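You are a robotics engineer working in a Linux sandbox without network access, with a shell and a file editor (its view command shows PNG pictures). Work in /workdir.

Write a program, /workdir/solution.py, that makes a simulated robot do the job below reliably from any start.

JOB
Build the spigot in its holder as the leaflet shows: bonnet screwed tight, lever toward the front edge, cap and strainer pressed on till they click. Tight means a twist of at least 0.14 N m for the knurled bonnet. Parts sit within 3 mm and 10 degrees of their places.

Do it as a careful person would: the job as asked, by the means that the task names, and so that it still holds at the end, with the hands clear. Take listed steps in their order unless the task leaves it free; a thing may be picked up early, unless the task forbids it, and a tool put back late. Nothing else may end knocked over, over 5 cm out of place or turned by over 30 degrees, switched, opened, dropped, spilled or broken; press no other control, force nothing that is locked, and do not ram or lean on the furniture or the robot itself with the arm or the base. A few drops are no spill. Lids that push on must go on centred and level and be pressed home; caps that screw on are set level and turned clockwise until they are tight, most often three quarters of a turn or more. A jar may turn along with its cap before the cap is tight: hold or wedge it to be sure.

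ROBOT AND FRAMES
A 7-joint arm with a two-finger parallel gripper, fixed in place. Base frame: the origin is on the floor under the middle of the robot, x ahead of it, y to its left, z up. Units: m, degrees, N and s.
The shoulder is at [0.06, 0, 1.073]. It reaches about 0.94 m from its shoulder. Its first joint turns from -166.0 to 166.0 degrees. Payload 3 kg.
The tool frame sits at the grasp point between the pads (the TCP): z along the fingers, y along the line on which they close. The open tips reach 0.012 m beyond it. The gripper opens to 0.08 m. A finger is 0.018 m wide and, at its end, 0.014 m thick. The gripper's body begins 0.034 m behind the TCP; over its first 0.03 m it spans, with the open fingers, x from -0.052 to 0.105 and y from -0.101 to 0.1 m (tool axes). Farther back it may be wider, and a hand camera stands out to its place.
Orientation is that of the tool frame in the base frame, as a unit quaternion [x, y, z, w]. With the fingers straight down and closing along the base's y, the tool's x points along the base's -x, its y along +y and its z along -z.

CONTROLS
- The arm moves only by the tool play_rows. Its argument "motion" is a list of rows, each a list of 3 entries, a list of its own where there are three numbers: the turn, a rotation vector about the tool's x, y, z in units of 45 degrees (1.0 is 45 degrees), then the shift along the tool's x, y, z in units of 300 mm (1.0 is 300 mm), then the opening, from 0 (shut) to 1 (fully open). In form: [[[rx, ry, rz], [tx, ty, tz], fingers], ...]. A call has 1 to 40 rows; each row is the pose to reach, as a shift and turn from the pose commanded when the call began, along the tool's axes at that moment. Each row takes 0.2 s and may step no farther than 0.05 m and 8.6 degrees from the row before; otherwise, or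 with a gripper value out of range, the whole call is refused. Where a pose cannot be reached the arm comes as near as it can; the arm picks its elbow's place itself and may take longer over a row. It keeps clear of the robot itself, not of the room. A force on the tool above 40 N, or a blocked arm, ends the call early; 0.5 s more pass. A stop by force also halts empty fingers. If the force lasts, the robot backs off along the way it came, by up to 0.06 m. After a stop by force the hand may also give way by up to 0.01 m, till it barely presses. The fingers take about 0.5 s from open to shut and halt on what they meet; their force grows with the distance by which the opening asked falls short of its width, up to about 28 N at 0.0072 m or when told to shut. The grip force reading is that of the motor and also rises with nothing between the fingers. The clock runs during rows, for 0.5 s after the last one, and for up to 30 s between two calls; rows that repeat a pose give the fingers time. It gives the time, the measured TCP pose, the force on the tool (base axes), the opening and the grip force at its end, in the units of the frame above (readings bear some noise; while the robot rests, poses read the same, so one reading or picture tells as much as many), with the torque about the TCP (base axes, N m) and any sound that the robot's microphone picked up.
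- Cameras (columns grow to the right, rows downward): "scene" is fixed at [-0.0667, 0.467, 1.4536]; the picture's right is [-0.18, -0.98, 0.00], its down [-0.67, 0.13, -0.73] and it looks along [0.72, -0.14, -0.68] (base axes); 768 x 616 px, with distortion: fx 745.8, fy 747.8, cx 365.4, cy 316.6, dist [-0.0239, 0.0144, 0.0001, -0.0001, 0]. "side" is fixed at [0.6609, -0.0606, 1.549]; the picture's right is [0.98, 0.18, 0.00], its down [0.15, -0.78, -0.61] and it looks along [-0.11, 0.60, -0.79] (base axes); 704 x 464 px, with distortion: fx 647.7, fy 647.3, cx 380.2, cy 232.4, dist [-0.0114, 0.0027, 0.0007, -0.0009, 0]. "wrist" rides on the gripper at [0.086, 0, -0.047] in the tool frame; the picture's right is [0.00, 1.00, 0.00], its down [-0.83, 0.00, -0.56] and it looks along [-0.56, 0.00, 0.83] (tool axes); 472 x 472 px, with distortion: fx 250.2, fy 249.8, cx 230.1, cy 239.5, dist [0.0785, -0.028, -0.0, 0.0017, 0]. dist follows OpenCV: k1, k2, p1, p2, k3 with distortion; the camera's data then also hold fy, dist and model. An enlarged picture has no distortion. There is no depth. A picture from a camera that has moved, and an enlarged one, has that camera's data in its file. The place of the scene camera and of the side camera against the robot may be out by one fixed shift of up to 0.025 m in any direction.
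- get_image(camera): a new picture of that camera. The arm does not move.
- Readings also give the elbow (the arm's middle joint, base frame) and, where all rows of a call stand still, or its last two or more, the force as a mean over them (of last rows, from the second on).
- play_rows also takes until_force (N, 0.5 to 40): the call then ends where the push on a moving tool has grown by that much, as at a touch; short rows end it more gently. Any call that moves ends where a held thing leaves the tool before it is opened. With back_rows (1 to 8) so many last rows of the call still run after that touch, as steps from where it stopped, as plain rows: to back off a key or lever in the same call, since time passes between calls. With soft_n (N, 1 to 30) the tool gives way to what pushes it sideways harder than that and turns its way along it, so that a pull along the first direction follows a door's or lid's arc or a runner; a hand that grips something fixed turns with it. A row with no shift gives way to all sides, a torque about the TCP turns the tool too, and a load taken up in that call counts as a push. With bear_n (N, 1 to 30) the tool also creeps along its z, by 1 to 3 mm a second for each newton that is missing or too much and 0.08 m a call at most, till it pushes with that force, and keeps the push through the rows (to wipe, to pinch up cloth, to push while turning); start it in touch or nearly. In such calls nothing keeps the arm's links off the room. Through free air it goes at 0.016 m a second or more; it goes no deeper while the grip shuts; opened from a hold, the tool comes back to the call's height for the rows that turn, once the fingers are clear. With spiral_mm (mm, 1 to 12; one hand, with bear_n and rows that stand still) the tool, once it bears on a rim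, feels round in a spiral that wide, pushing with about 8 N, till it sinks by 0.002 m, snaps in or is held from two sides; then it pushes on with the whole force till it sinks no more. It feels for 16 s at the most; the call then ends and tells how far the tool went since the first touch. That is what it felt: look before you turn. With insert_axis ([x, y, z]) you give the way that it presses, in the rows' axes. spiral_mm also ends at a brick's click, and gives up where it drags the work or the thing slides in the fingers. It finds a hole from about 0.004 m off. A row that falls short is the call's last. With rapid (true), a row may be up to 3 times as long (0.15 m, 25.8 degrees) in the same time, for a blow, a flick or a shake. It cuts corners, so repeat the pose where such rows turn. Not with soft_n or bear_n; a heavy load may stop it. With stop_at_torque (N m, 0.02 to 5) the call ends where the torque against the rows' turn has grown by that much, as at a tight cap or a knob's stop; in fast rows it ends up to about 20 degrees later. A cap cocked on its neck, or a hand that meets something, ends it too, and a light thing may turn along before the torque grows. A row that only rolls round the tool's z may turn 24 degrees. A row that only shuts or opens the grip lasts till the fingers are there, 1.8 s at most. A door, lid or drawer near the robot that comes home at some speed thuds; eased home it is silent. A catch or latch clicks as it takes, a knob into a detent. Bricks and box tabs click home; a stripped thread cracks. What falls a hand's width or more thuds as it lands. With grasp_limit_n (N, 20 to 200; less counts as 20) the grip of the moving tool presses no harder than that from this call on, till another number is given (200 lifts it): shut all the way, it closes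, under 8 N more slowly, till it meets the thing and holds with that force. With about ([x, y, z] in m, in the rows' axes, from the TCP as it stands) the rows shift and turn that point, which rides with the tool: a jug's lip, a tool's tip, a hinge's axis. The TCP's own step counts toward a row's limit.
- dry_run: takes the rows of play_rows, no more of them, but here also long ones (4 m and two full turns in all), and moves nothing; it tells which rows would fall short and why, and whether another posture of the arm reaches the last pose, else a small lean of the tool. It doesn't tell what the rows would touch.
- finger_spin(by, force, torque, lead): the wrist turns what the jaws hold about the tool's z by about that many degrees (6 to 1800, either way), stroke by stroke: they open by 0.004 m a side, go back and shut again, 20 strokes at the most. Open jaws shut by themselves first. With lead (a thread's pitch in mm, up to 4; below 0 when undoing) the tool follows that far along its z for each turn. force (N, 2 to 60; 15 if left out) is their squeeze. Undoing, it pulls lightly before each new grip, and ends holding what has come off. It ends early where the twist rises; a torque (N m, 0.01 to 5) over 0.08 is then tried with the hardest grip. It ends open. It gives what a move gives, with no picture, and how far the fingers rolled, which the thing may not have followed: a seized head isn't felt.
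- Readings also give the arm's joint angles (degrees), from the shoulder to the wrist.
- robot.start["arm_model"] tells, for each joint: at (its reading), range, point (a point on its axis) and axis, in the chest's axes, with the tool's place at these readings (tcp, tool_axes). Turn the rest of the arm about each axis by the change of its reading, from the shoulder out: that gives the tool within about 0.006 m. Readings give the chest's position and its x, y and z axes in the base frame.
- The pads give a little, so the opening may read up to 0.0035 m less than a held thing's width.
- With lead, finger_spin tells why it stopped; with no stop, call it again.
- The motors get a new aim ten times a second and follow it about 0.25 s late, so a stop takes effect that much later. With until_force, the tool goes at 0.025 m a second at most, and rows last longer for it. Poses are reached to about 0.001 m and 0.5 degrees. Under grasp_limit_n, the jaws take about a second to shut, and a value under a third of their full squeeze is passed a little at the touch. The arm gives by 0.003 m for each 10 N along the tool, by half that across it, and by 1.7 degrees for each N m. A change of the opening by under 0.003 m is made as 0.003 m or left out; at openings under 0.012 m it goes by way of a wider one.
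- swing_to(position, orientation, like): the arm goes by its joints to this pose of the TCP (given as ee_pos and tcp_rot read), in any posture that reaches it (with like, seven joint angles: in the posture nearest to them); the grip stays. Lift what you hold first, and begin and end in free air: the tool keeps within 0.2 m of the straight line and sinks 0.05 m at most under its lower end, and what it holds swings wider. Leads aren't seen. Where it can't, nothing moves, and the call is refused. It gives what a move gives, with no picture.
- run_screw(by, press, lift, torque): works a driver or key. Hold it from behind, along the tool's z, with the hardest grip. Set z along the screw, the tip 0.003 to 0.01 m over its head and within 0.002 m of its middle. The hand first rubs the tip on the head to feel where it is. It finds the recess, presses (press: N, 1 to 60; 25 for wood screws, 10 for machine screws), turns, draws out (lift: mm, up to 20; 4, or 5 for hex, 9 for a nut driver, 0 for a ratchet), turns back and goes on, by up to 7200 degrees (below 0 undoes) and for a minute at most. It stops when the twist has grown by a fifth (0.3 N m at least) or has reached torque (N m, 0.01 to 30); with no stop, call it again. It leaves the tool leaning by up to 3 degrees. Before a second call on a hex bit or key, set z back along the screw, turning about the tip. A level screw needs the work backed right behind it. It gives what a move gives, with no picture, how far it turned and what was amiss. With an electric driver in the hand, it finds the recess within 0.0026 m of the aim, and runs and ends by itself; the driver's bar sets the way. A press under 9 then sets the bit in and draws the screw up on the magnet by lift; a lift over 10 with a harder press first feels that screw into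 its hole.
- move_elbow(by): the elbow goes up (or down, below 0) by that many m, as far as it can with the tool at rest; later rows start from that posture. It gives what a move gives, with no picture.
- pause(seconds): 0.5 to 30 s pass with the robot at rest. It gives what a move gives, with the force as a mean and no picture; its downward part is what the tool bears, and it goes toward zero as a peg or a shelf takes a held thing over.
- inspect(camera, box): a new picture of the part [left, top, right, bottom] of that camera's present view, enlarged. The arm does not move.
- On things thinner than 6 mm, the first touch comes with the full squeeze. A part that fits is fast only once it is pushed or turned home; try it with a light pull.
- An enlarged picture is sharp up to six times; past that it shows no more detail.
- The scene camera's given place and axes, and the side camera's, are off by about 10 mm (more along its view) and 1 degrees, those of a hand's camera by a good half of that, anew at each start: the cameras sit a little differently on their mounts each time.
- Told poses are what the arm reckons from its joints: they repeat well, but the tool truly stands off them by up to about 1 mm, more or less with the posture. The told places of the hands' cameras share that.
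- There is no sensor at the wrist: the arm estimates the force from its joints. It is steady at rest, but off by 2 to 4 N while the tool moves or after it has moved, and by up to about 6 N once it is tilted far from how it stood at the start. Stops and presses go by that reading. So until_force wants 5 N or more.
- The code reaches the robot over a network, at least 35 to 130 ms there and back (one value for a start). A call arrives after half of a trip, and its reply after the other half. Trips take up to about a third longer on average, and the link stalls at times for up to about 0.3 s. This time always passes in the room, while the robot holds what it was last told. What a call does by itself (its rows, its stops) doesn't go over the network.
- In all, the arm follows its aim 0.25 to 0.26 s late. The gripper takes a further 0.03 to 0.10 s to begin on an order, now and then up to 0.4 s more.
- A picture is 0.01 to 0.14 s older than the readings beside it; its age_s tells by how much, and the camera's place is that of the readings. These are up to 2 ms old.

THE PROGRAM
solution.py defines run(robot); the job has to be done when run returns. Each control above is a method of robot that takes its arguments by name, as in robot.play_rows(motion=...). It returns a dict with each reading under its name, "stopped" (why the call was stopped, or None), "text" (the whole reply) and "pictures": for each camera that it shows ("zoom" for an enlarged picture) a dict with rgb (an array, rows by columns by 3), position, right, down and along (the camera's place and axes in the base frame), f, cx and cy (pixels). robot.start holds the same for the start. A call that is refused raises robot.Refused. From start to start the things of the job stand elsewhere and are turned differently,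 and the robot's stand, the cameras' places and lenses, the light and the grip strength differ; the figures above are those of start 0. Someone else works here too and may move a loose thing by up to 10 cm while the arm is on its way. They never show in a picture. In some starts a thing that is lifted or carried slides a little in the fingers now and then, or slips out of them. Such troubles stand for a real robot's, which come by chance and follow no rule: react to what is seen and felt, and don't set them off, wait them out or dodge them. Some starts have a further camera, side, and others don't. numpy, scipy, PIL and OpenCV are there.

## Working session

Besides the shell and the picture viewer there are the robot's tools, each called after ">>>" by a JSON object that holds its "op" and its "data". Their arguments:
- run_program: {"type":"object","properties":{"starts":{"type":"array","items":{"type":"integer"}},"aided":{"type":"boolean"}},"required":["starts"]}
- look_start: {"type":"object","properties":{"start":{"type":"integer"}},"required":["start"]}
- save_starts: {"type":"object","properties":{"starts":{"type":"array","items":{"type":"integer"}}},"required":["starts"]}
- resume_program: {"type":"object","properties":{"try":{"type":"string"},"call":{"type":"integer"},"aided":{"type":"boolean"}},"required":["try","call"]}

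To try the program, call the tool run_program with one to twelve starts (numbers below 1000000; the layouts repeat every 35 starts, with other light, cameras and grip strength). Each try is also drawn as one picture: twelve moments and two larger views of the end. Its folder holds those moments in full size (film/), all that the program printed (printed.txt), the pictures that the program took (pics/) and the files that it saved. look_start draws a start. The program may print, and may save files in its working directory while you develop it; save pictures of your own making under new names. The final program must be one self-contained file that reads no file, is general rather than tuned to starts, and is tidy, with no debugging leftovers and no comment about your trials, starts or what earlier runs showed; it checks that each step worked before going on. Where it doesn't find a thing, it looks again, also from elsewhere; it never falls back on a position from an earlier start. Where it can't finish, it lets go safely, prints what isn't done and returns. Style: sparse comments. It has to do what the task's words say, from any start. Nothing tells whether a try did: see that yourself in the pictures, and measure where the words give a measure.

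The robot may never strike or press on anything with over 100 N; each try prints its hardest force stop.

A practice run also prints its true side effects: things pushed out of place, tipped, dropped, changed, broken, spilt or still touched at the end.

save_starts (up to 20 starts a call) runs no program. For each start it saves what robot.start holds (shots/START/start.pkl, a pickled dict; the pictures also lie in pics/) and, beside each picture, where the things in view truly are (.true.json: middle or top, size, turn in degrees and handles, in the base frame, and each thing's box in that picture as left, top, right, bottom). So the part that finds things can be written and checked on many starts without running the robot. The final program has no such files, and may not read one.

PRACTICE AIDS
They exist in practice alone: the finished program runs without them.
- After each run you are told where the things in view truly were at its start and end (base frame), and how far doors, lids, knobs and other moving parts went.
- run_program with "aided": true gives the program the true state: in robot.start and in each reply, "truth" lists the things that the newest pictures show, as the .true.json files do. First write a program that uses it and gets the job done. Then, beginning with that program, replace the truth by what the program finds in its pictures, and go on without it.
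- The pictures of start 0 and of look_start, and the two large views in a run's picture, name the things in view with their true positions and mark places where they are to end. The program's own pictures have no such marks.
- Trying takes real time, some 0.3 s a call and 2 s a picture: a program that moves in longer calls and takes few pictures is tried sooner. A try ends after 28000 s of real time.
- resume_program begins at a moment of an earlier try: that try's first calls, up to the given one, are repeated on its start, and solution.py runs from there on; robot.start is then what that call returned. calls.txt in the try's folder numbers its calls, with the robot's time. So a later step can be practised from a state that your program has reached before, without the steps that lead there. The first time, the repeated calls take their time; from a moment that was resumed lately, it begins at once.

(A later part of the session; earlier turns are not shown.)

```bash
cd /workdir; cat src/f_find.py src/g_room.py src/h_plan.py
```

```text
# ---------------------------------------------------------------- finding things

RING = np.array([turn(Z, a)[:3, 0] for a in range(0, 360, 20)])


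def tints(view):
    """Redness against blue and against green for each pixel, as logs of ratios, and the log of brightness."""
    r, g, b = np.log(cv2.GaussianBlur(view.rgb.astype(np.float32), (0, 0), 1.0) + 6).transpose(2, 0, 1)
    return r - b, r - g, (r + g + b) / 3


def shares(view, mask, points):
    """For each row of points, the share that falls on a mask."""
    at = view.project(points)
    u, v = np.clip(np.rint(at).astype(int), 0, view.size - 1).transpose(2, 0, 1)
    return (mask[v, u] & view.inside(at)).mean(1)


def peaks(places, score, least, apart, count):
    """The places with the highest scores, keeping apart."""
    score, found = score.copy(), []
    while len(found) < count and score.max(initial=0) > least:
        found.append(places[score.argmax()])
        score[np.linalg.norm(places - found[-1], axis=1) < apart] = 0
    return found


def covered(view, things, margin):
    """Which pixels show one of things, a list of (shape, pose), or lie within margin of it."""
    mask = np.zeros(view.rgb.shape[:2], np.uint8)
    for shape, T in things:
        for corners in shape.hulls:
            at = np.clip(view.project(apply(T, corners)), -3e4, 3e4)
            cv2.fillConvexPoly(mask, cv2.convexHull(at.astype(np.int32)), 1)
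    return cv2.dilate(mask, np.ones((2 * margin + 1,) * 2, np.uint8)) > 0


def holder_spots(view, shoulder):
    """Places in reach where something of the holder's colour and size stands on the bench, the likeliest first."""
    places = np.r_[shoulder[:2], TABLE] + grid((900, 900, 0), 8)
    places = places[(np.linalg.norm(places - shoulder, axis=1) < 950) & view.inside(view.project(places))]
    warmth, redness, light = tints(view)
    brown = (warmth > 0.25) & (redness > 0.17) & (light < np.percentile(light, 90) - 0.45)
    score = shares(view, brown, places[:, None] + np.vstack([22 * RING + 8 * Z, 22 * RING + 45 * Z, 36 * RING + 8 * Z]))
    score *= shares(view, warmth < 0.05, places[:, None] + np.vstack([95 * RING, 125 * RING]))
    return peaks(places, score, 0.15, 70, 3)


def arrow_first(view, holder):
    """The holder's pose, or its half turn: the one that has the blue arrow where the picture shows it."""
    weights = np.array([(2, 1, 1), (1, 2, 1), (1, 1, 2), (4 / 3,) * 3]) / 4
    warmth = tints(view)[0]
    return min((holder, holder @ turn(Z, 180)), key=lambda T: sample(warmth, view.project(apply(T, weights @ ARROW))).mean())


def against_bench(view, holder):
    """The tints of a view less those of the bench round the holder."""
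    at = view.project(apply(holder, grid((250, 150, 0), 10)))
    at = at[view.inside(at)]
    return [tint - (np.median(sample(tint, at)) if len(at) else np.median(tint)) for tint in tints(view)]


def find_leaflet(view, holder):
    """Where the bench's colour gives way to the leaflet's behind the holder: (pose, score)."""
    warmth = against_bench(view, holder)[0]
    poses = np.array([holder @ shift(y=y) @ turn(Z, a) for y in range(100, 340, 4) for a in range(-30, 31, 2)])
    face, front = (np.array([(x, y, z) for x in range(-140, 141, 20) for y, z in row])
                   for row in ([(4, 5), (9, 12)], [(-6, 0), (-16, 0)]))
    face, front = (points @ poses[:, :3, :3].transpose(0, 2, 1) + poses[:, None, :3, 3] for points in (face, front))
    score = shares(view, warmth > 0.22, face) * shares(view, warmth < 0.22, front)
    return poses[score.argmax()], score.max()


def find_bottles(view, holder):
    """Places where a light, round cap stands over a dark shoulder, as seen from above."""
    warmth, _, light = against_bench(view, holder)
    centre = view.on_level(view.centre, holder[2, 3])
    offsets = grid((220, 220, 0), 2)
    places = (centre + offsets)[:, None]
    score = sweep(SHAPES["bottle"], shift(*centre), [view], offsets, 3.5)
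    score *= shares(view, light > 0, places + np.vstack([4 * RING[::3], 10 * RING[::2]]) + 145 * Z)
    score *= shares(view, (warmth > 0.3) & (light < -0.15), places + 18 * RING + 80 * Z)
    return peaks(places[:, 0], score, 0.3, 50, 6)


def part_spots(view, holder, known, least):
    """Places on the bench with edges that none of the known things explains, the likeliest first."""
    u, v = np.rint(view.edge_at).astype(int).T
    edges = np.zeros(view.rgb.shape[:2], np.float32)
    edges[v, u] = np.minimum(view.edge_strength, 0.5)
    explained = covered(view, known, 3)
    places = apply(holder, grid((380, 280, 0), 5) + 14 * Z)
    places = places[view.inside(view.project(places))]
    density = sample(cv2.GaussianBlur(edges * ~explained, (0, 0), 7), view.project(places))
    bench = shares(view, (abs(against_bench(view, holder)[0]) < 0.25) | explained, places[:, None] + np.vstack([45 * RING, 70 * RING]))
    return peaks(places, np.minimum(density, 0.03 + density / 5) * bench ** 2, least, 28, 30)


def calibrate(sightings, pads, holder):
    """The wrist camera's error on its mount and the holder's pose that suit all that the camera saw.

    sightings of the holder and pads, those of the open fingers, are lists of (view, pose)."""
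    terms = []
    for name, seen in ("holder", sightings), ("pads", pads):
        shape = SHAPES[name]
        for view, T in seen:
            stiffness = pull(view, T, *visible(shape, T, view), apply(T, shape.middle), 0.25)[0]
            weight = np.linalg.cholesky(np.linalg.inv(np.linalg.inv(stiffness + 1e-3 * np.eye(6)) + 0.005 * np.eye(6))).T
            terms.append((shape.middle, view.tool, inv(view.pose) @ T, weight, name == "pads"))

    def poses(v):
        return shift(*v[:3]) @ turn(v[3:6]), shift(v[6], v[7], TABLE + v[8]) @ turn(v[9:]) @ turn(Z, heading(holder[:3, 0]))

    def residuals(v):
        error, H = poses(v)
        out = [v[:3] / 6, v[3:6] / 0.6, v[8:11] / (0.7, 0.1, 0.1)]
        for middle, tool, relative, weight, own in terms:
            T, expected = tool @ MOUNT @ error @ relative, tool if own else H
            out.append(weight @ np.r_[apply(T, middle) - apply(expected, middle), rotvec(T @ inv(expected))])
        return np.concatenate(out)

    fit = least_squares(residuals, np.r_[np.zeros(6), holder[:2, 3], np.zeros(4)], loss="soft_l1", f_scale=2)
    return *poses(fit.x), fit.fun[9:].std()


# ---------------------------------------------------------------- keeping clear

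HAND = hand_shape().skin(10)
FINGERS = finger_shape(20).skin(3.5)


def shape_of(name):
    return SHAPES[name.split()[0]]


class Room:
    """What stands where, and how near the robot comes to it."""

    def __init__(self, joints):
        self.joints, self.level, self.poses = joints, TABLE, {}

    def clearance(self, points, radius=0.0, ignore=()):
        """The least gap between balls round points and the room, up to 30 mm."""
        least = 30 if "bench" in ignore else min(30, points[:, 2].min() - radius - self.level)
        for name, T in self.poses.items():
            shape = shape_of(name)
            near = np.linalg.norm(points - apply(T, shape.middle), axis=1) < shape.radius + radius + max(least, 0)
            if name not in ignore and near.any():
                least = min(least, shape.distance(apply(inv(T), points[near])).min() - radius)
        return least

    def gap(self, poses, opening, load=None, ignore=(), enough=0.5):
        """The least gap between the room and the robot with its load, which is points in the tool's frame.

        With an opening of None the fingers don't count. Once the gap is below enough, it isn't worked out further."""
        poses, least = np.array(poses), 30
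        fingers = None if opening is None else FINGERS + np.sign(FINGERS) * Y * (opening - 20) / 2
        for points, radius in (HAND, 3), (fingers, 0), (load, 0):
            if points is not None:
                placed = points @ poses[:, :3, :3].transpose(0, 2, 1) + poses[:, None, :3, 3]
                least = min(least, self.clearance(placed.reshape(-1, 3), radius, ignore))
            if least < enough:
                return least
        slack, joints = self.joints.solve(poses)
        elbow, wrist, flange = joints[:, 3], joints[:, 4], poses[:, :3, 3] - 207 * poses[:, :3, 2]
        links = np.vstack([wrist + k * (elbow - wrist) for k in (0, 0.15, 0.3, 0.45, 0.6)] + [(wrist + flange) / 2])
        return min(least, self.clearance(links, 68, ignore)) if slack.min() > 3 else -np.inf

    def route(self, A, B, opening, load=None):
        """The lowest way from A to B that goes up, across and down with room to spare, or None."""
        need = max(min(self.gap([A, B], opening, load, enough=-3), 8) - 1.5, -3)
        for height in min(A[2, 3], B[2, 3]) + np.array([0, 15, 30, 50, 70, 90, 120, 160, 210, 280]):
            up, over = (shift(z=max(height - T[2, 3], 0)) @ T for T in (A, B))
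            across = [up] + self.joints.path(up, over, 15)
            upright = self.joints.path(A, up, 15) + self.joints.path(over, B, 15)
            if self.gap(across, opening, load, enough=12) > 12 and self.gap(upright, opening, load, enough=need) > need:
                legs = [self.joints.path(a, b, 30) for a, b in ((A, up), (up, over), (over, B)) if not np.allclose(a, b)]
                return [T for leg in legs for T in leg + leg[-1:]][:-1] or [B]
        return None


# ---------------------------------------------------------------- grasps

class Grip(NamedTuple):
    """A place where a part can be pinched: how wide it is there, where along its y, and from which sides."""
    width: float
    y: float = 0.0
    turns: tuple = tuple(range(0, 360, 15))


class Part(NamedTuple):
    """Where a part goes and how it is held. It goes in along its own -z."""
    base: str               # what it goes into or onto
    seat: np.ndarray        # its pose in the base's frame
    period: int             # the turn about its z that leaves it alike; 0 for any
    mouth: float            # it meets the base this far from its seat,
    caught: float           # can't fall off from here on
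    drop: float             # and is let go here
    grips: list
    floor: float = -99.0    # the fingers keep above this height on it
    pads: float = -99.0     # and their middle above this one


class Press(NamedTuple):
    """How the fingertips push a part home."""
    top: float
    opening: float
    forces: tuple
    aside: float = 0.0
    clicks: bool = False


class Hold(NamedTuple):
    lying: np.ndarray       # the part's pose, or one that looks alike
    grasp: np.ndarray       # the tool's pose in that frame
    width: float


PARTS = dict(
    body=Part("holder", shift(z=FLOOR), 360, 22, 5, 0, [Grip(34.1, 0, (0, 15, 30, 150, 165, 180, 195, 210, 330, 345))], 23.2),
    liner=Part("body", shift(z=4), 90, 32, 26, 17.5, [Grip(26.0)], 16),
    core=Part("liner", np.eye(4), 180, 32, 14, 0, [Grip(10.0)], 34.2),
    seal=Part("core", shift(z=32.4), 0, 36, 19, 6.5, [Grip(25.7)], -5),
    bonnet=Part("body", shift(z=27.5), 0, 26, 7.8, 6, [Grip(42.0)], 7.5),
    lever=Part("core", shift(z=44.6), 360, 22, 7, 0,
               [Grip(19.9, 0, (90, 270)), Grip(12, -23, (90, 270)), Grip(61.9, -21.1, (0, 180)), Grip(12, -40, (90, 270))], 1.6),
    cap=Part("core", shift(z=57.0), 0, 10, 4.5, 1.5, [Grip(17.0)], 2),
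    gasket=Part("body", SHANK @ shift(z=30.1), 0, 35, 26, 19, [Grip(31.8)], pads=0),
    strainer=Part("body", SHANK @ shift(z=47), 0, 16, 9, 0, [Grip(23.0)], pads=13))
PRESSES = dict(
    liner=Press(30, 16, (28, 35, 45), aside=15),
    seal=Press(2.35, 13, (24, 34, 45)),
    cap=Press(14.9, 0, (34, 45, 45), clicks=True),
    gasket=Press(3.05, 20, (10, 18, 30)),
    strainer=Press(40, 0, (32, 45, 45), clicks=True))

SIDE, OVER = turn(Y, 90), turn(X, 180)
RESTING = {name: [shift(z=-apply(T, SHAPES[name].corners)[:, 2].min()) @ T for T in ways] for name, ways in dict(
    body=[np.eye(4), turn(X, 90), turn(X, -90), OVER], liner=[np.eye(4), SIDE, OVER], core=[np.eye(4), SIDE],
    seal=[np.eye(4)], bonnet=[np.eye(4), SIDE, OVER], lever=[np.eye(4), SIDE, inv(SIDE)], cap=[np.eye(4), SIDE, OVER],
    gasket=[np.eye(4), SIDE], strainer=[SIDE, np.eye(4), OVER]).items()}
ON_REST = dict(seal=[shift(0, 56, 14.85)], gasket=[shift(z=21) @ SIDE],
               strainer=[shift(0, -56, 17) @ turn(Z, a) @ shift(x=-5) @ turn(Y, 93) @ shift(z=-20) for a in (0, 180)])

TILTS = [k * a for a in (10, 20, 28, 34, 40, 45, 52, 60, 70, 80, 90, 100, 110, 120, 135, 150, 165) for k in (1, -1)] + [0, 180]
OFF_CENTRE = [(0, 0), (0, -2.5), (0, -4.5), (4.5, 0), (-4.5, 0), (4.5, -2.5), (-4.5, -2.5)]
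PAD = 3.3       # the pads' middle lies this far beyond the TCP
PLAY = 8.0      # the fingers open this much wider than a part
BACK = shift(z=-45)


@cache
def touch(floor, azimuth, tilt, pads=-99.0):
    """The tool's pose, in a part's frame, with the pads astride its z and the fingers' lowest corner at floor."""
    reach = 8.7 * abs(np.cos(np.radians(tilt))) + 9 * abs(np.sin(np.radians(tilt)))
    return turn(Z, azimuth) @ shift(z=max(floor + reach, pads)) @ DOWN @ turn(Y, tilt) @ shift(z=-PAD)


def cheapest(costs, extra):
    """The index with the least costs[k] + extra(k), or None. extra is slow and never below 0."""
    best, least = None, np.inf
    for k in np.argsort(costs):
        if costs[k] >= least:
            break
        cost = costs[k] + extra(k)
        if cost < least:
            best, least = k, cost
    return best


def drops(part):
    """Where a part may be let go, each with a cost."""
    return [(part.drop + k * (part.caught - 1 - part.drop), 2 * k) for k in (0, 0.5, 1)]


class Planner:
    """Chooses how to hold a part, so that the hand has room both where it lies and where it goes."""

    def __init__(self, room):
        self.room = room

    def costs(self, poses):
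        """How awkward each tool pose is for the arm."""
        poses = np.array(poses)
        lean, cost = np.degrees(np.arccos(np.clip(-poses[:, 2, 2], -1, 1))), np.full(len(poses), np.inf)
        fair = np.flatnonzero((lean < 63) & (abs(poses[:, 2, 1]) < 0.72))
        if len(fair):
            slack = self.room.joints.solve(poses[fair])[0]
            roll = np.array([self.room.joints.roll(T) for T in poses[fair]])
            cost[fair] = (lean[fair] / 20) ** 1.5 + ((roll + 40) / 110) ** 2 + np.maximum(25 - slack, 0) / 7
            cost[fair[slack < 5]] = np.inf
        return cost

    def pick_cost(self, name, tool, width):
        """The cost of taking a part from the bench, or of leaving it there."""
        way = [tool @ shift(z=-d) for d in (0, 12, 25, 45)]
        if self.room.gap(way, width + PLAY) < 0.7 or self.room.gap([tool, shift(z=20) @ tool], width - 2, ignore=(name,)) < 0.7:
            return np.inf
        return max(8 - self.room.gap(way, width + PLAY, ignore=(name, "bench", "rest")), 0) / 2

    def place_cost(self, name, tool, width, axis):
        """The cost of bringing a part along axis toward its seat, where the tool has that pose, and where to let go."""
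        part = PARTS[name]
        for drop, cost in drops(part):
            way = [shift(*d * axis) @ tool for d in np.linspace(drop, part.mouth + 4, 4)]
            away = [way[0] @ shift(z=-d) for d in (0, 10, 25, 45)]
            if self.room.gap(way, width, ignore=(name,)) > 0.5 and self.room.gap(away, width + PLAY, ignore=(name,)) > 0.5:
                return cost + max(6 - self.room.gap(way, None, ignore=(name,)), 0) / 2, drop
        return np.inf, None

    def holds(self, name, lying, tool):
        """All the ways to hold a part that the arm can reach, and their costs from where the tool is."""
        part = PARTS[name]
        alike = [lying, lying @ OVER] if name in ("seal", "gasket") else [lying]
        ways = [(Hold(T, shift(y=grip.y) @ touch(part.floor, a, t, part.pads), grip.width), 1.5 * rank)
                for T in alike for rank, grip in enumerate(part.grips) for a in grip.turns for t in TILTS]
        costs = self.costs([hold.lying @ hold.grasp for hold, _ in ways])
        for (hold, rank), cost in zip(ways, costs):
            if cost < np.inf:
                elsewhere = np.trace((hold.lying @ hold.grasp)[:3, :3].T @ tool[:3, :3]) < 2.93
                yield hold, cost + rank + 0.6 * elsewhere

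    def choose(self, name, lying, tool, ends, end_cost):
        """The best hold on a part for taking it to any of the poses ends(hold) at end_cost(pose, tool, width), or None."""
        holds, options = list(self.holds(name, lying, tool)), {}
        pairs = [(k, T) for k, (hold, _) in enumerate(holds) for T in ends(hold)]
        if not pairs:
            return None
        keys = [((T @ holds[k][0].grasp).round(2) + 0.0).tobytes() for k, T in pairs]
        tools = {key: T @ holds[k][0].grasp for key, (k, T) in zip(keys, pairs)}
        places = dict(zip(tools, self.costs(list(tools.values()))))
        costs = np.array([holds[k][1] + places[key] for key, (k, _) in zip(keys, pairs)])

        def moved(i):
            hold, (x, z) = holds[pairs[i // len(OFF_CENTRE)][0]][0], OFF_CENTRE[i % len(OFF_CENTRE)]
            return hold._replace(grasp=hold.grasp @ shift(x, 0, z))

        def extra(i):
            (k, T), way, hold = pairs[i // len(OFF_CENTRE)], i % len(OFF_CENTRE), moved(i)
            if (k, way) not in options:
                options[k, way] = self.pick_cost(name, hold.lying @ hold.grasp, hold.width)
            key = keys[i // len(OFF_CENTRE)], way
            if options[k, way] < np.inf and key not in options:
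                options[key] = end_cost(T, T @ hold.grasp, hold.width)
            return options[k, way] + options.get(key, 0)

        best = cheapest((costs[:, None] + abs(np.array(OFF_CENTRE)).sum(1) / 3).ravel(), extra)
        return None if best is None else moved(best)

    def plan(self, name, lying, seat, tool):
        """The hold by which a part goes straight to its seat, or None."""
        seats = [seat @ turn(Z, a) for a in range(0, 360, PARTS[name].period or 15)]
        return self.choose(name, lying, tool, lambda hold: seats, lambda T, end, width: self.place_cost(name, end, width, seat[:3, 2])[0])

    def deliver(self, name, seat, held, width):
        """For a part that is held so: the best of the poses alike to seat and where to let go, or None."""
        seats = [seat @ turn(Z, a) for a in range(0, 360, PARTS[name].period or 5)]
        place = cache(lambda k: self.place_cost(name, seats[k] @ inv(held), width, seat[:3, 2]))
        best = cheapest(self.costs([T @ inv(held) for T in seats]), lambda k: place(k)[0])
        return None if best is None else (seats[best], place(best)[1])

    def pressing(self, name, seat, short):
        """The tool's pose when it has pushed a part, now short of its seat, all the way home, or None."""
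        press = PRESSES[name]
        tools = [seat @ touch(press.top, a, t) @ shift(y=press.aside) for a in range(0, 360, 15) for t in TILTS if abs(t) <= 90]

        def extra(k):
            way = [shift(*d * seat[:3, 2]) @ tools[k] for d in np.linspace(0, short + 4, 3)]
            gap = self.room.gap(way + [way[-1] @ BACK, way[-1] @ shift(z=-20)], press.opening, ignore=(name,))
            return np.inf if gap < 0.7 else max(1.5 - gap, 0) * 2

        best = cheapest(self.costs(tools), extra)
        return None if best is None else tools[best]
```

```bash
cd /workdir; cat src/i_bench.py src/j_job.py
```

```text
# ---------------------------------------------------------------- looking about

class Unfinished(Exception):
    """The job can't go on."""


    """A step went wrong and is worth another try."""


FOUND = 0.45    # the share of a thing's edges that a picture must show


class Bench:
    """Looks the bench over and keeps track of what is where."""

    def __init__(self, robot):
        self.arm = Arm(robot)
        self.room = Room(self.arm.joints)
        self.poses = self.room.poses
        self.built, self.fallen = [], set()
        self.holding, self.held = None, None

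    def aimed(self, point, distance, roll, tilt):
        """The tool pose whose camera looks at a point from a distance, with the last joint near roll."""
        T = turn(Z, heading(point - self.arm.joints.shoulder) - roll) @ DOWN @ turn(Y, tilt)
        camera = T @ MOUNT
        return shift(*(point - distance * camera[:3, 2] - camera[:3, 3])) @ T

    def go(self, goal):
        """Travels to a pose. False if there is no clear way or the arm doesn't get there."""
        arm = self.arm
        load = apply(self.held, SHAPES[self.holding].skin(4)) if self.holding else None
        way = self.room.route(arm.aim, goal, max(arm.opening, arm.asked), load)
        if way is None: note("   no route", arm.aim, goal)
        if way is None or arm.follow(way):
            return False
        return np.linalg.norm(arm.tool[:3, 3] - goal[:3, 3]) < 4 and np.linalg.norm(rotvec(goal @ inv(arm.tool))) < 2

    def overlook(self, point, tilts=(34, 42, 50, 58, 66), rolls=(-160, -130)):
        """A wide picture of the bench round a point, from above all that stands there; None if out of reach."""
        arm = self.arm
        goals = [self.aimed(point, 405 / np.cos(np.radians(tilt - 34)), roll, tilt) for tilt in tilts for roll in rolls]
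        for goal, slack in zip(goals, arm.joints.solve(goals)[0]):
            if slack > 12:
                arm.asked = 80
                if not ("leaflet" in self.poses and self.go(goal)):
                    rise = shift(z=max(TABLE + 310 - arm.aim[2, 3], 0)) @ arm.aim
                    arm.follow(arm.joints.path(arm.aim, rise, 40))
                    arm.follow(arm.joints.path(arm.aim, goal, 40))
                return arm.look(point, 2000)
        return None

    def others(self, name):
        things = [(shape_of(other), T) for other, T in self.poses.items() if other != name]
        return things + [(SHAPES[self.holding], self.arm.tool @ self.held)] * (self.holding not in (None, name))

    def sight(self, name, T, size=None):
        """A close picture of a thing, which knows what may hide parts of it."""
        shape = shape_of(name)
        middle = apply(T, shape.middle)
        view = self.arm.look(middle, size or min(2 * shape.radius + 14, 190))
        view.screens = [(finger_shape(self.arm.opening), view.tool, 0.3)]
        view.screens += [(other, P, -0.1) for other, P in self.others(name)
                         if np.linalg.norm(apply(P, other.middle) - middle) < other.radius + shape.radius + 40]
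        note("   sight", name, view, [(shape, T)])
        return view

    def vantage_points(self):
        """Where the holder seems to be in the fixed cameras' pictures, and then all round the robot."""
        shoulder = self.arm.joints.shoulder
        for camera, picture in self.arm.robot.start["pictures"].items():
            if camera != "wrist":
                yield from holder_spots(View(picture, told_pose(picture)), shoulder)[:2]
        for bearing in (0, 45, 90, -45, -90):
            yield apply(turn(Z, bearing), 600 * X) + (shoulder[0], shoulder[1], TABLE)

    def find_holder(self):
        for point in self.vantage_points():
            overview = self.overlook(point, (58, 66))
            for spot in holder_spots(overview, self.arm.joints.shoulder)[:2] if overview else ():
                view = self.sight("holder", shift(*spot), 190)
                guesses = [shift(*spot) @ turn(Z, yaw) for yaw in range(0, 180, 10)]
                T, score = search(SHAPES["holder"], guesses, [view], (30, 30, 0), 3, (30, 30, 10, 1, 1, 20))
                note("holder", T, score)
                if score > 0.55:
                    self.poses["holder"] = arrow_first(view, T)
                    self.sightings, self.pads, self.leaflet_score = [(view, self.poses["holder"])], [], 0.3
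                    self.learn_camera()
                    overview.pose = self.arm.camera(overview.tool)
                    return self.note_leaflet(overview)
        raise Unfinished("the holder was not found")

    def learn_camera(self):
        """Works out how the wrist camera sits on its mount from the open fingers and the views of the holder so far."""
        arm = self.arm
        if not self.pads:
            views = [arm.look(apply(arm.tool, (5, y, -4)), 52) for y in (-50, 50)]
            T, score = search(SHAPES["pads"], [arm.tool], views, (15, 15, 15), 1.5, (10, 10, 10, 1, 1, 1))
            self.pads = [(view, T) for view in views] * bool(score > 0.6)
        arm.eye_error, self.poses["holder"], misfit = calibrate(self.sightings, self.pads, self.poses["holder"])
        self.room.level = self.poses["holder"][2, 3]
        note("calibration", len(self.sightings), len(self.pads), arm.eye_error, self.poses["holder"], misfit)
        return misfit

    def circle_holder(self):
        """Close views of the holder from several sides make that exact."""
        for roll, tilt, distance in (-150, 25, 200), (-60, 5, 180), (40, 5, 190), (-100, 15, 220), (0, 20, 230), (-20, 34, 260):
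            holder = self.poses["holder"]
            goal = self.aimed(apply(holder, SHAPES["holder"].middle), distance, roll, tilt)
            if self.room.gap([goal], 80) > 15 and self.go(goal):
                view = self.sight("holder", holder, 135)
                T, score = search(SHAPES["holder"], [holder], [view], (6, 6, 4), 2, (10, 10, 10, 2, 2, 2), keep=2)
                if score > FOUND:
                    self.sightings.append((view, T))
                    if self.learn_camera() < 2.5 and len(self.sightings) > 3:
                        return
        raise Unfinished("the wrist camera could not be matched to the holder")

    def note_leaflet(self, overview):
        T, score = find_leaflet(overview, self.poses["holder"])
        if score > self.leaflet_score:
            self.poses["leaflet"], self.leaflet_score = T, score

    def note_bottles(self, overview):
        for place in find_bottles(overview, self.poses["holder"]):
            known = [name for name, T in self.poses.items() if "bottle" in name and np.linalg.norm(T[:3, 3] - place) < 30]
            self.poses[known[0] if known else f"bottle {place.round()}"] = shift(*place)

    def find_rest(self, overview):
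        """The rest, and whichever of its parts are still wanted and lie on it."""
        shape, centre = SHAPES["rest"], overview.on_level(overview.centre, self.room.level)
        slack, before = (10, 10, 0.3, 0, 0, 10), self.poses.get("rest")
        T = before
        if T is None or refine(shape, T, [overview], slack, (3, 1.5))[1] < FOUND:
            T = search(shape, [shift(*centre) @ turn(Z, a) for a in range(0, 180, 6)], [overview], (300, 300, 0), 5, slack)[0]
        view = self.sight("rest", T)
        view.screens = view.screens[:1]
        T, score = search(shape, [T], [view], (6, 6, 0), 2, slack)
        note("rest", T, score)
        if score < 0.55 or np.linalg.norm(T[:3, 3] - self.poses["holder"][:3, 3]) > 330:
            return
        redness = tints(view)[1]
        self.poses["rest"] = T = max((T, T @ turn(Z, 180)), key=lambda P: P[:3, 0] @ before[:3, 0] if before is not None else
                                     sample(redness, view.project(apply(P, 9.5 * RING + (0, 56, 17.2)))).mean())
        for name, places in ON_REST.items():
            if name not in self.built and (name not in self.poses or before is None or abs(T - before).max() > 3):
                view = self.sight(name, T @ places[0], 75)
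                P, score = search(SHAPES[name], [T @ P for P in places], [view], (5, 5, 0), 1.5, (5, 5, 0.7, 3, 3, 3))
                note(name, "on rest", inv(T) @ P, score)
                if score > FOUND:
                    self.poses[name] = P

    def identify(self, spot, names):
        """Takes a close picture of a spot and notes which of the named parts is there."""
        foot = shift(spot[0], spot[1], self.room.level)
        view, best = self.sight("body", foot @ shift(z=-10), 150), (FOUND, None, None)
        for name in names:
            shape = SHAPES[name]
            for T in RESTING[name][:None if name in self.fallen else 1]:
                T = shift(*-apply(T, shape.middle) * (1, 1, 0)) @ T
                round_from_above = abs(T[2, 2]) > 0.9 and name not in ("body", "lever")
                yaws = range(0, PARTS[name].period or 1, 15) if round_from_above else range(0, 360, 10)
                T, score = search(shape, [foot @ turn(Z, a) @ T for a in yaws], [view], (36, 36, 0), 2, (10, 10, 0.7, 1, 1, 15))
                best = max(best, (score, name, T), key=lambda item: item[0])
        score, name, T = best
        note("spot", inv(self.poses["holder"]) @ foot, name, score, view, [(SHAPES[name], T)] if name else [])
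        if name:
            self.poses[name] = T

    def survey(self, near=None):
        """Looks the bench over till every part is found: first round near, if that is given, or else on both sides."""
        points = apply(self.poses["holder"], [(140, -50, 0), (-200, -10, 0), (0, -140, 0), (0, 90, 0), (220, 40, 0)])
        stations = [(point, (-160, -130)) for point in points] + [(point, (-20, -60)) for point in points[:3]]
        if near is not None:
            stations.insert(0, (np.r_[near[:2], self.room.level], (-160, -130)))
        for k, (point, rolls) in enumerate(stations):
            overview, tried = self.overlook(point, rolls=rolls), []
            if not overview:
                continue
            self.note_leaflet(overview)
            self.note_bottles(overview)
            if any(name not in self.poses for name in ON_REST):
                self.find_rest(overview)
            while (missing := [name for name in PARTS if name not in self.poses]) and len(tried) < 9 + k:
                known = self.others(None) + [(finger_shape(80), overview.tool)]
                spots = [spot for spot in part_spots(overview, self.poses["holder"], known, 0.012 if k == 0 else 0.004)
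                         if all(np.linalg.norm(spot - other) > 22 for other in tried)]
                if not spots:
                    break
                tried.append(spots[0])
                self.identify(spots[0], missing)
            if not missing and (near is not None or k > 0):
                return
            if k > 1:
                self.fallen.update(missing)
        note("survey failed", missing)


# ---------------------------------------------------------------- the job

class Job(Bench):

    def __init__(self, robot):
        super().__init__(robot)
        self.planner = Planner(self.room)

    def seat(self, name):
        return self.poses[PARTS[name].base] @ PARTS[name].seat

    def turned_best(self, name, T, views):
        """The liner and the core show how they are turned only by their ports and flats."""
        shape = SHAPES[name]
        if name in ("liner", "core"):
            T = max((T @ turn(Z, a) for a in range(0, PARTS[name].period, 5)), key=lambda P: support(shape, P, views))
        return refine(shape, T, views, (0.5, 0.5, 0.2, 0.3, 0.3, 3), (0.5, 0.25), axes=T[:3, :3])

    def confirm(self, name, extent):
        """Looks closely at a loose part where it is thought to lie. False, and forgotten, if it isn't there."""
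        T = self.poses[name]
        view = self.sight(name, T, 2 * SHAPES[name].radius + 2 * extent + 6)
        wobble = 0.2 if abs(T[2, 2]) > 0.999 else 3
        T = search(SHAPES[name], [T], [view], (extent, extent, 0), 1.5, (5, 5, 0.5, wobble, wobble, 6))[0]
        T, score = self.turned_best(name, T, [view])
        note(name, "lies", T, score, "change", inv(self.poses[name]) @ T, view, [(SHAPES[name], T)])
        self.poses[name] = T
        return score > 0.36

    def in_hand(self):
        """Measures how the part sits in the fingers."""
        arm, name = self.arm, self.holding
        if abs(arm.opening - PARTS[name].width) > 6 or arm.reply["grasp_force"] < 1.5:
            self.lose(f"the {name} is not in the fingers")
        shape, view = SHAPES[name], self.sight(name, arm.tool @ self.held, 2 * SHAPES[name].radius + 20)
        axes, slack = view.tool[:3, :3], (2, 0.3, 2, 1, 4, 1.5)
        T, score = refine(shape, view.tool @ self.held, [view], slack, (2.5, 1.5, 0.8, 0.4, 0.25), axes=axes)
        if score < FOUND:
            slid = [view.tool @ turn(Y, a) @ self.held for a in range(-30, 31, 6)]
            T, score = max((T, score), search(shape, slid, [view], (10, 10, 10), 2, (3, 3, 3, 4, 4, 4)), key=lambda fit: fit[1])
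        note("in hand", inv(view.tool) @ T, score, "change", (inv(view.tool) @ T - self.held)[:3, 3], rotvec(inv(view.tool) @ T @ inv(self.held)), "open", arm.opening, arm.reply["grasp_force"], view, [(shape, T)])
        if score > 0.3:
            self.held = inv(view.tool) @ T

    def lose(self, why):
        self.fallen.add(self.holding)
        self.holding = None
        raise Again(why)

    def reach(self, name, choose):
        """Brings the open fingers round a part. choose() gives its pose, or one alike, and the grasp."""
        arm = self.arm
        for attempt in range(5):
            plan = choose()
            if plan is None:
                raise Again(f"the {name} can't be reached")
            self.poses[name], G = plan
            tool = self.poses[name] @ G
            note(name, "plan lean %.0f roll %.0f" % (between(-Z, tool[:3, 2]), arm.joints.roll(tool)), "G", G)
            off = inv(arm.tool) @ tool @ BACK
            if attempt and np.linalg.norm(off[:3, 3]) < 12 and np.linalg.norm(rotvec(off)) < 16:
                break
            arm.asked = PARTS[name].width + PLAY
            if not self.go(tool @ BACK):
                raise Again(f"the way to the {name} is not clear")
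            self.expect(name, 8)
        arm.move(tool @ BACK)
        if arm.move(tool @ shift(z=-12), 8, until_force=8):
            arm.move(tool @ BACK)
            raise Again(f"the fingers met something above the {name}")
        before = self.poses[name]
        self.expect(name, 3, retreat=tool @ BACK)
        tool = shift(*(self.poses[name] - before)[:3, 3]) @ tool
        if arm.move(tool, 4, until_force=8):
            arm.move(tool @ BACK)
            raise Again(f"the fingers met something beside the {name}")

    def expect(self, name, extent, retreat=None):
        if not self.confirm(name, extent):
            if retreat is not None:
                self.arm.move(retreat)
            del self.poses[name]
            raise Again(f"the {name} is not where it was")

    def close(self, name):
        self.holding, self.held = name, inv(self.arm.tool) @ self.poses.pop(name)
        self.arm.grip(PARTS[name].width - 1.2 if name == "gasket" else 0)

    def let_go(self):
        arm, name = self.arm, self.holding
        arm.ease()
        self.poses[name], self.holding = arm.tool @ self.held, None
        arm.grip(PARTS[name].width + PLAY)
        arm.move(arm.aim @ BACK, 12)

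    def fetch(self, name):
        arm = self.arm
        if name not in self.poses:
            self.survey(near=arm.tool[:3, 3])
        if name not in self.poses:
            raise Unfinished(f"the {name} was not found")
        self.reach(name, lambda: self.planner.plan(name, self.poses[name], self.seat(name), arm.tool))
        self.close(name)
        arm.move(shift(z=25) @ arm.aim, 8)
        self.in_hand()

    def remeasure(self, name, slack, followers, size=None):
        """Fits a thing on the holder afresh; its followers are taken to have moved with it."""
        T = self.poses[name]
        view = self.sight(name, T, size)
        P, score = refine(SHAPES[name], T, [view], slack, (2.5, 1.5, 0.8, 0.4, 0.25)[2 * (slack[0] < 1):], axes=T[:3, :3])
        note("   again", name, inv(T) @ P, score, view, [(SHAPES[name], P)])
        if score > 0.35:
            for other in {name, *followers}:
                self.poses[other] = P @ inv(T) @ self.poses[other]

    def check_base(self, name):
        self.remeasure("holder", (0.6, 0.6, 0.6, 0, 0, 0), self.built, 125)
        if self.built:
            self.remeasure("body", (1.5, 0.5, 0.05, 0, 0, 1.5), self.built, 110)
        if PARTS[name].base == "core":
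            self.poses["core"] = self.poses["core"] @ np.eye(4)
            self.remeasure("core", (0.4, 0.4, 0.05, 0.3, 0.3, 2), (), 75)

    def insert(self, name):
        """Brings the held part to its base and in, far enough to let it go."""
        arm, part = self.arm, PARTS[name]
        for attempt in range(5):
            way = self.planner.deliver(name, self.seat(name), self.held)
            if way is None:
                raise Unfinished(f"the {name} sits badly in the fingers")
            relative, drop = inv(self.poses[part.base]) @ way[0], way[1]

            def tool_at(short):
                return self.poses[part.base] @ relative @ shift(z=short) @ inv(self.held)

            note(name, "deliver lean %.0f roll %.0f drop %.1f" % (between(-Z, tool_at(0)[:3, 2]), arm.joints.roll(tool_at(0)), drop))
            perch = tool_at(part.mouth + 16) @ shift(y=-22 if attempt % 2 else 22)
            arrived = self.go(perch if self.room.gap([perch], part.width) > 12 else tool_at(part.mouth + 16))
            self.in_hand()
            if not arrived:
                continue
            self.check_base(name)
            arm.move(tool_at(part.mouth + 12))
            self.in_hand()
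            arm.settle(tool_at(part.mouth + 3))
            arm.clicked = False
            arm.move(tool_at(drop - 0.5), 2.5, loaded=True, until_force=13 if name == "strainer" else 8)
            self.in_hand()
            off = inv(self.poses[part.base] @ relative) @ arm.tool @ self.held
            note(name, "inserted", off, arm.force, arm.clicked)
            if off[2, 3] < part.caught:
                return self.let_go()
            arm.move(tool_at(part.mouth + 8), 5)
            self.in_hand()
        raise Unfinished(f"the {name} would not go in")

    def shortfall(self, name):
        """How far a part on the holder is from its seat, as seen from here; None if it isn't to be seen there."""
        part, shape, seat = PARTS[name], SHAPES[name], self.seat(name)
        before = self.poses.get(name, seat)
        seat = seat @ turn(Z, heading((inv(seat) @ before)[:3, 0]))
        view = self.sight(name, seat @ shift(z=part.caught / 2), 2 * shape.radius + part.caught + 14)
        guesses = [seat @ shift(z=z) for z in np.arange(0, part.caught + 3, 1.5)]
        scores = [sweep(shape, T, [view], grid((1.5, 1.5, 0), 0.75), 1.2).max() for T in guesses]
        slack = (0.7, 0.7, 2, 2, 2, 4 if part.period else 0)
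        T, score = max((refine(shape, guesses[k], [view], slack, axes=seat[:3, :3]) for k in np.argsort(scores)[-3:]),
                       key=lambda fit: fit[1])
        note(name, "on base", inv(self.seat(name)) @ T, score, view, [(shape, T)])
        if score < 0.33:
            return None
        self.poses[name] = T
        return (inv(seat) @ T)[2, 3]

    def press(self, name, short):
        """Pushes a part home with the fingertips."""
        arm, press = self.arm, PRESSES[name]
        for force in press.forces:
            if short < 0.9 and (arm.clicked or not press.clicks):
                break
            end = self.planner.pressing(name, self.seat(name), short)
            if end is None:
                raise Unfinished(f"there is no room to press the {name} home")
            relative, arm.asked = inv(self.poses[PARTS[name].base]) @ end, press.opening
            way = -self.seat(name)[:3, 2]
            note(name, "press lean %.0f roll %.0f" % (between(-Z, end[:3, 2]), arm.joints.roll(end)))
            if not self.go(shift(*-(short + 4) * way) @ end @ BACK):
                continue
            self.check_base(name)
            end = self.poses[PARTS[name].base] @ relative
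            start = shift(*-(short + 4) * way) @ end
            arm.move(start, 10, until_force=8)
            arm.push(end, way, force, press.clicks)
            arm.move(start, 8)
            arm.move(start @ BACK, 15)
            self.check_base(name)
            short = self.shortfall(name)
            if short is None:
                raise Again(f"the {name} has come off")
        if short > 1.8 or press.clicks and not arm.clicked:
            raise Unfinished(f"the {name} could not be pressed home")

    def screw(self, short):
        """Turns the bonnet down till it is tight."""
        arm = self.arm
        for _ in range(5):
            tools = [self.seat("bonnet") @ shift(z=short) @ touch(PARTS["bonnet"].floor, a, 0) for a in range(0, 360, 10)]
            tool = tools[int(np.argmin(self.planner.costs(tools)))]
            arm.asked = PARTS["bonnet"].width + PLAY
            if not self.go(tool @ BACK):
                continue
            before = self.poses["body"]
            self.check_base("bonnet")
            tool = shift(*(self.poses["body"] - before)[:3, 3]) @ tool
            tight = not arm.move(tool, 8, until_force=8) and any(arm.spin(720, 0.27, 2) for _ in range(3))
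            arm.move(arm.aim @ BACK, 12)
            self.check_base("bonnet")
            short = self.shortfall("bonnet")
            if short is None:
                raise Again("the bonnet has come off")
            if tight and short < 1.5:
                return
        raise Unfinished("the bonnet is not tight")

    def read_core(self):
        """The bonnet may have dragged the core round."""
        T = self.poses["core"]
        view = self.sight("core", T @ shift(z=20), 45)
        guesses = [self.poses["body"] @ PARTS["liner"].seat @ turn(Z, a) for a in range(-20, 160, 6)]
        fits = [refine(SHAPES["core"], P, [view], (0.6, 0.6, 0.2, 0.3, 0.3, 3), (0.8, 0.4, 0.25)) for P in guesses]
        self.poses["core"], score = max(fits, key=lambda fit: fit[1])
        note("core after bonnet", inv(self.poses["holder"]) @ self.poses["core"], score, [round(f[1], 2) for f in fits], view, [(SHAPES["core"], self.poses["core"])])

    def fit(self, name):
        """One step of the leaflet."""
        for _ in range(7):
            try:
                self.fetch(name)
                self.insert(name)
                self.check_base(name)
                short = self.shortfall(name)
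                if short is None:
                    del self.poses[name]
                    raise Again(f"the {name} did not stay on")
                self.built.append(name)
                if name in PRESSES:
                    self.press(name, short)
                elif name == "bonnet":
                    self.screw(short)
                    self.read_core()
                elif short > 2:
                    raise Unfinished(f"the {name} did not go down")
                return
            except Again as trouble:
                note("AGAIN", trouble)
                if name in self.built:
                    self.built.remove(name)
                    del self.poses[name]
        raise Unfinished(f"the {name} could not be fitted")

    def build(self):
        self.find_holder()
        self.survey()
        self.circle_holder()
        for name in PARTS:
            self.fit(name)
            note("DONE", name)
```

```bash
cd /workdir; cat dev/hook.py dev/run_dev.py dev/build.sh dev/sv.py dev/lib.py dev/t7.py dev/t17.py dev/truth.py
```

```text
# ---- development hooks
import pickle as _pk, time as _time, os as _os, traceback as _tb
_LOG, _OV, _CALLS, _JOB = [], [], [0], []
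_T0 = _time.time()
_NOTES = open('notes.txt', 'w')
def _fmt(a):
    if isinstance(a, np.ndarray) and a.shape == (4, 4):
        r = rotvec(a)
        if np.linalg.norm(r) < 12: return "[%.2f %.2f %.2f | %.1f %.1f %.1f]" % (*a[:3, 3], *r)
        return "[%.1f %.1f %.1f | z %.3f %.3f %.3f yaw %.1f]" % (*a[:3, 3], *a[:3, 2], heading(a[:3, 0]))
    if isinstance(a, np.ndarray): return str(a.round(1).tolist())
    if isinstance(a, float): return "%.2f" % a
    return str(a)
def note(*a):
    a = list(a)
    if len(a) > 1 and isinstance(a[-2], View):
        items, view = a.pop(), a.pop(); pts = []
        if a[0].strip() == 'sight': return
        for shape, T in items:
            p, t = visible(shape, T, view)
            if len(p): pts.append((view.project(apply(T, p)), np.isfinite(gaps(view, T, p, t, max(0.2 * view.scale(apply(T, shape.middle)), 1.2))[1])))
        _LOG[view.index]['marks'] = pts; a.append('#%d' % view.index)
    print("c%d" % _CALLS[0], *[_fmt(x) for x in a], file=_NOTES, flush=True)
    if a[0] == 'DONE' and _JOB: _state(_JOB[0], a[1])
def _state(job, tag):
    _pk.dump(dict(call=_CALLS[0], poses=job.poses, built=job.built, fallen=job.fallen, he=job.arm.eye_error, level=job.room.level, asked=job.arm.asked, bias=job.arm.bias, start=job.arm.robot.start), open(f'state_{tag}.pkl', 'wb'))
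_picture = Arm.picture
def _logged(self, camera, box):
    v = _picture(self, camera, box); v.index = len(_LOG)
    _LOG.append(dict(png=cv2.imencode('.png', v.rgb)[1], f=v.f, centre=v.centre, pose=v.pose, tool=getattr(v, 'tool', None), opening=self.opening,
                     truth=self.reply.get('truth'), joints=self.reply['joint angles'], t=self.reply['time_s'], call=_CALLS[0],
                     poses=dict(_JOB[0].poses) if _JOB else None, held=(_JOB[0].holding, _JOB[0].held) if _JOB else None))
    return v
Arm.picture = _logged
_init = Bench.__init__
def _remember(self, robot):
    _JOB.append(self); _init(self, Counted(robot))
Bench.__init__ = _remember
def _save(**more):
    _pk.dump(dict(views=_LOG, **more), open('log.pkl', 'wb'))
class Counted:
    def __init__(self, robot): self._robot, self.start, self.Refused = robot, robot.start, robot.Refused
    def __getattr__(self, name):
        f = getattr(self._robot, name)
        def call(**kw):
            r = f(**kw); _CALLS[0] += 1
            if r.get('heard'): note('   heard', r['heard'], 'in', name)
            return r
        return call
class Resumed:
    def __init__(self, robot, old):
        self._robot = robot
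        self.start = {**old, **robot.start, 'pictures': old['pictures'], 'arm_model': old['arm_model']}
    def __getattr__(self, name): return getattr(self._robot, name)
def restored(robot, path):
    d = _pk.load(open(path, 'rb')); job = Job(Resumed(robot, d['start'])); _CALLS[0] = d['call']
    job.poses.update(d['poses']); job.built, job.fallen, job.arm.eye_error, job.room.level, job.arm.asked = d['built'], d['fallen'], d['he'], d['level'], d['asked']
    job.leaflet_score = 0.9
    return job


def run(robot):
    job = Job(robot)
    try:
        job.build()
    except Exception as e:
        note('FAILED', _tb.format_exc()); print('FAILED', repr(e))
    finally:
        _save(he=job.arm.eye_error, poses=job.poses, start=robot.start)
#!/bin/sh
cd /workdir
cat src/*.py dev/hook.py "$@" > solution.py && python3 -c "import ast;ast.parse(open('solution.py').read())" && wc -l solution.py
# usage: sv.py cols size run sel [run sel ...]
import sys,pickle,cv2,numpy as np,glob
sys.path.insert(0,'/workdir/dev')
from mont import mont
ims=[];lab=[]; cols,sz=int(sys.argv[1]),int(sys.argv[2]); args=sys.argv[3:]
for run,sel in zip(args[::2],args[1::2]):
    L=pickle.load(open(f'/workdir/runs/{run}/log.pkl','rb'))['views']; idx=[]
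    for t in sel.split(','):
        if ':' in t: a,b=t.split(':'); idx+=list(range(len(L)))[slice(int(a) if a else None,int(b) if b else None)]
        elif t: idx.append(int(t)%len(L))
    for i in idx:
        im=cv2.imdecode(L[i]['png'],1)[:,:,::-1].copy()
        for at,ok in L[i].get('marks',[]):
            for a,o in zip(at,ok): cv2.circle(im,tuple(int(round(x*8)) for x in a),10,(0,255,0) if o else (255,0,255),-1,cv2.LINE_AA,3)
        ims.append(im); lab.append(f'{run.split("start")[-1]} #{i}')
cv2.imwrite('/workdir/v/m1.png',mont(ims,cols,(sz,sz),lab))
import glob,os,pickle,sys,time
for _f in sorted(glob.glob('/workdir/src/*.py')): exec(compile(open(_f).read(),_f,'exec'))
from mont import mont
def told(c): return frame(np.array([c['right'],c['down'],c['along']]).T,np.array(c['position'])*1000)
def overlay(view,items,zoom=1):
    im=cv2.resize(view.rgb[:,:,::-1],None,fx=zoom,fy=zoom,interpolation=cv2.INTER_CUBIC).copy()
    for shape,T in items:
        p,t=visible(shape,T,view)
        if not len(p): continue
        px=max(0.2*view.scale(apply(T,shape.middle)),1.2)
        g=gaps(view,T,p,t,px)[1]
        for a,gg in zip(view.project(apply(T,p)),g):
            cv2.circle(im,tuple(int(round(((x+.5)*zoom-.5)*8)) for x in a),9,(0,255,0) if np.isfinite(gg) else (255,0,255),-1,cv2.LINE_AA,3)
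    return im
def logged(run, i):
    d=pickle.load(open(f'/workdir/runs/{run}/log.pkl','rb'))['views'][i]
    v=View(dict(rgb=cv2.imdecode(d['png'],1),f=d['f'],cx=d['centre'][0],cy=d['centre'][1]),d['pose']); v.tool=d['tool']; v.opening=d['opening']; v.truth=d['truth']
    return v
def edge_image(view,zoom=2):
    im=cv2.resize(view.rgb[:,:,::-1],None,fx=zoom,fy=zoom,interpolation=cv2.INTER_CUBIC).copy()
    for a in view.edge_at: cv2.circle(im,tuple(int(round(((x+.5)*zoom-.5)*8)) for x in a),5,(0,0,255),-1,cv2.LINE_AA,3)
    return im
exec(open('dev/lib.py').read()); exec(open('dev/truth.py').read())
import json
def note(*a): pass
def layout(s):
    things={}
    for f in glob.glob(f'shots/{s}/pics/*.true.json'):
        for t in json.load(open(f))['things']: things[t['name']+(str(t['yaw']) if 'bottle' in t['name'] else '')]=t
    d=pickle.load(open(f'shots/{s}/start.pkl','rb')); room=Room(Joints(d)); room.poses.update(truth_poses(list(things.values())))
    bs=[t for t in things.values() if 'bottle' in t['name']]
    KN={0:(593.6,473.3,-45),1:(435,556.6,0),4:(771.8,85.4,-45),5:(535.3,503.3,0),7:(384.6,555.4,0),8:(535.7,505,0)}
    if s in KN: H=shift(*KN[s][:2],740)@turn(Z,KN[s][2])
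    elif bs:
        yaw=-45 if any(round(t['yaw']) in(-70,-45,-20) for t in bs) else 0; b=bs[0]
        H=shift(b['centre'][0]*1000,b['centre'][1]*1000,740)@turn(Z,yaw)@shift(312,5-85*round((b['yaw']-yaw)/25))
    else:
        pic=d['pictures']['scene']; v=View(pic,told_pose(pic)); rest=room.poses.get('rest',room.poses.get('liner'))
        sp=min(holder_spots(v,room.joints.shoulder),key=lambda p:np.linalg.norm(p-rest[:3,3]))
        H=search(SHAPES['holder'],[shift(*sp)@turn(Z,a) for a in (0,-45)],[v],(30,30,0),2,(10,10,0,0,0,0))[0]
    room.poses['holder']=H
    for k in(-1,0,1): room.poses[f'bottle {k}']=H@shift(-312,-5+85*k)
    if 'spigot leaflet' in things: L=things['spigot leaflet']; room.poses['leaflet']=shift(L['centre'][0]*1000,L['centre'][1]*1000,740)@turn(Z,L['yaw'])@shift(y=-96)
    if 'rest' in room.poses:
        for n,P in ON_REST.items(): room.poses[n]=room.poses['rest']@P[0]
    return room
if __name__=='__main__':
  for s in map(int,sys.argv[1:]):
    room=layout(s)
    if room is None: print(s,'no bottles'); continue
    pl=Planner(room); out=[]; t=time.time()
    for n,p in PARTS.items():
        seat=room.poses[p.base]@p.seat
        if n in room.poses:
            r=pl.plan(n,room.poses[n],seat,DOWN)
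            if r is None: out.append(f'{n} NONE')
            else:
                T=r[0]@r[1]; del room.poses[n]; g,drop=pl.deliver(n,seat,inv(r[1]),r.width); g=g@r[1]
                out.append(f'{n[:3]} {between(-Z,T[:3,2]):.0f}>{between(-Z,g[:3,2]):.0f}'+('' if r.width==p.grips[0].width else f'w{r.width:.0f}')+('' if drop==p.drop else f'd{drop:.0f}'))
        else: out.append(f'{n[:3]} ?')
        room.poses[n]=seat
        if n in PRESSES: e=pl.pressing(n,seat,p.drop); out[-1]+=' pNONE' if e is None else f' p{between(-Z,e[:3,2]):.0f}'
    print(s,'|'.join(out),f'{time.time()-t:.0f}s',flush=True)
__name__='x'; exec(open('dev/t7.py').read())
for arg in sys.argv[1:]:
    s,name=arg.split(':'); room=layout(int(s)); pl=Planner(room); H=room.poses['holder']
    for n,p in PARTS.items():
        if n==name: break
        room.poses[n]=room.poses[p.base]@p.seat
    part=PARTS[name]; seat=room.poses[part.base]@part.seat; T=room.poses[name]
    holds=sorted(pl.holds(name,T,DOWN),key=lambda h:h[1])
    print(arg,'holder',H[:2,3].round(),'part at',apply(inv(H),T[:3,3]).round(),'radial %.0f'%np.hypot(*(T[:2,3]-(60,0))),'holds',len(holds))
    for h,c in holds[:16:2 if name=='seal' else 1]:
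        tool=h.lying@h.grasp; way=[tool @ shift(z=-d) for d in (0, 12, 25, 45)]; names=list(room.poses)+['bench']
        g={o:round(room.gap(way,h.width+8,ignore=[x for x in names if x!=o],enough=-50),1) for o in names}
        print('   cost %.1f lean %.0f roll %.0f'%(c,between(-Z,tool[:3,2]),room.joints.roll(tool)),'slack',room.joints.solve([tool,shift(z=20)@tool])[0].round(),'pick',pl.pick_cost(name,tool,h.width),{k:float(v) for k,v in g.items() if v<2})


def truth_poses(things, level=TABLE):
    T = {}
    rest = [t for t in things if t['name'] == 'parts rest']
    for t in things:
        n = t['name'].split()[1]; c = np.array(t['centre']) * 1000; R = turn(Z, t['yaw'])
        if n in ('body', 'liner', 'core', 'bonnet', 'cap') : T[n] = shift(c[0], c[1], level) @ R
        if t['name'] == 'parts rest': T['rest'] = shift(c[0], c[1], level) @ R
        if n == 'lever': T[n] = shift(c[0], c[1], level) @ R @ shift(y=21)
        if n == 'seal': T[n] = shift(*c) @ R
        if n == 'gasket': T[n] = shift(*c) @ R @ turn(Z, 90) @ ALONG_X
        if n == 'strainer': T[n] = shift(*c) @ R @ turn(Z, 180 + 13.5) @ turn(Y, 93) @ shift(z=-20)
    return T
def show_truth(arm, *names):
    for t in arm.reply.get('truth') or []:
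        if any(n in t['name'] for n in names): note('   truth', t['name'], t['centre'], t['yaw'], t['tilt'], t.get('foot_top_z'))
```

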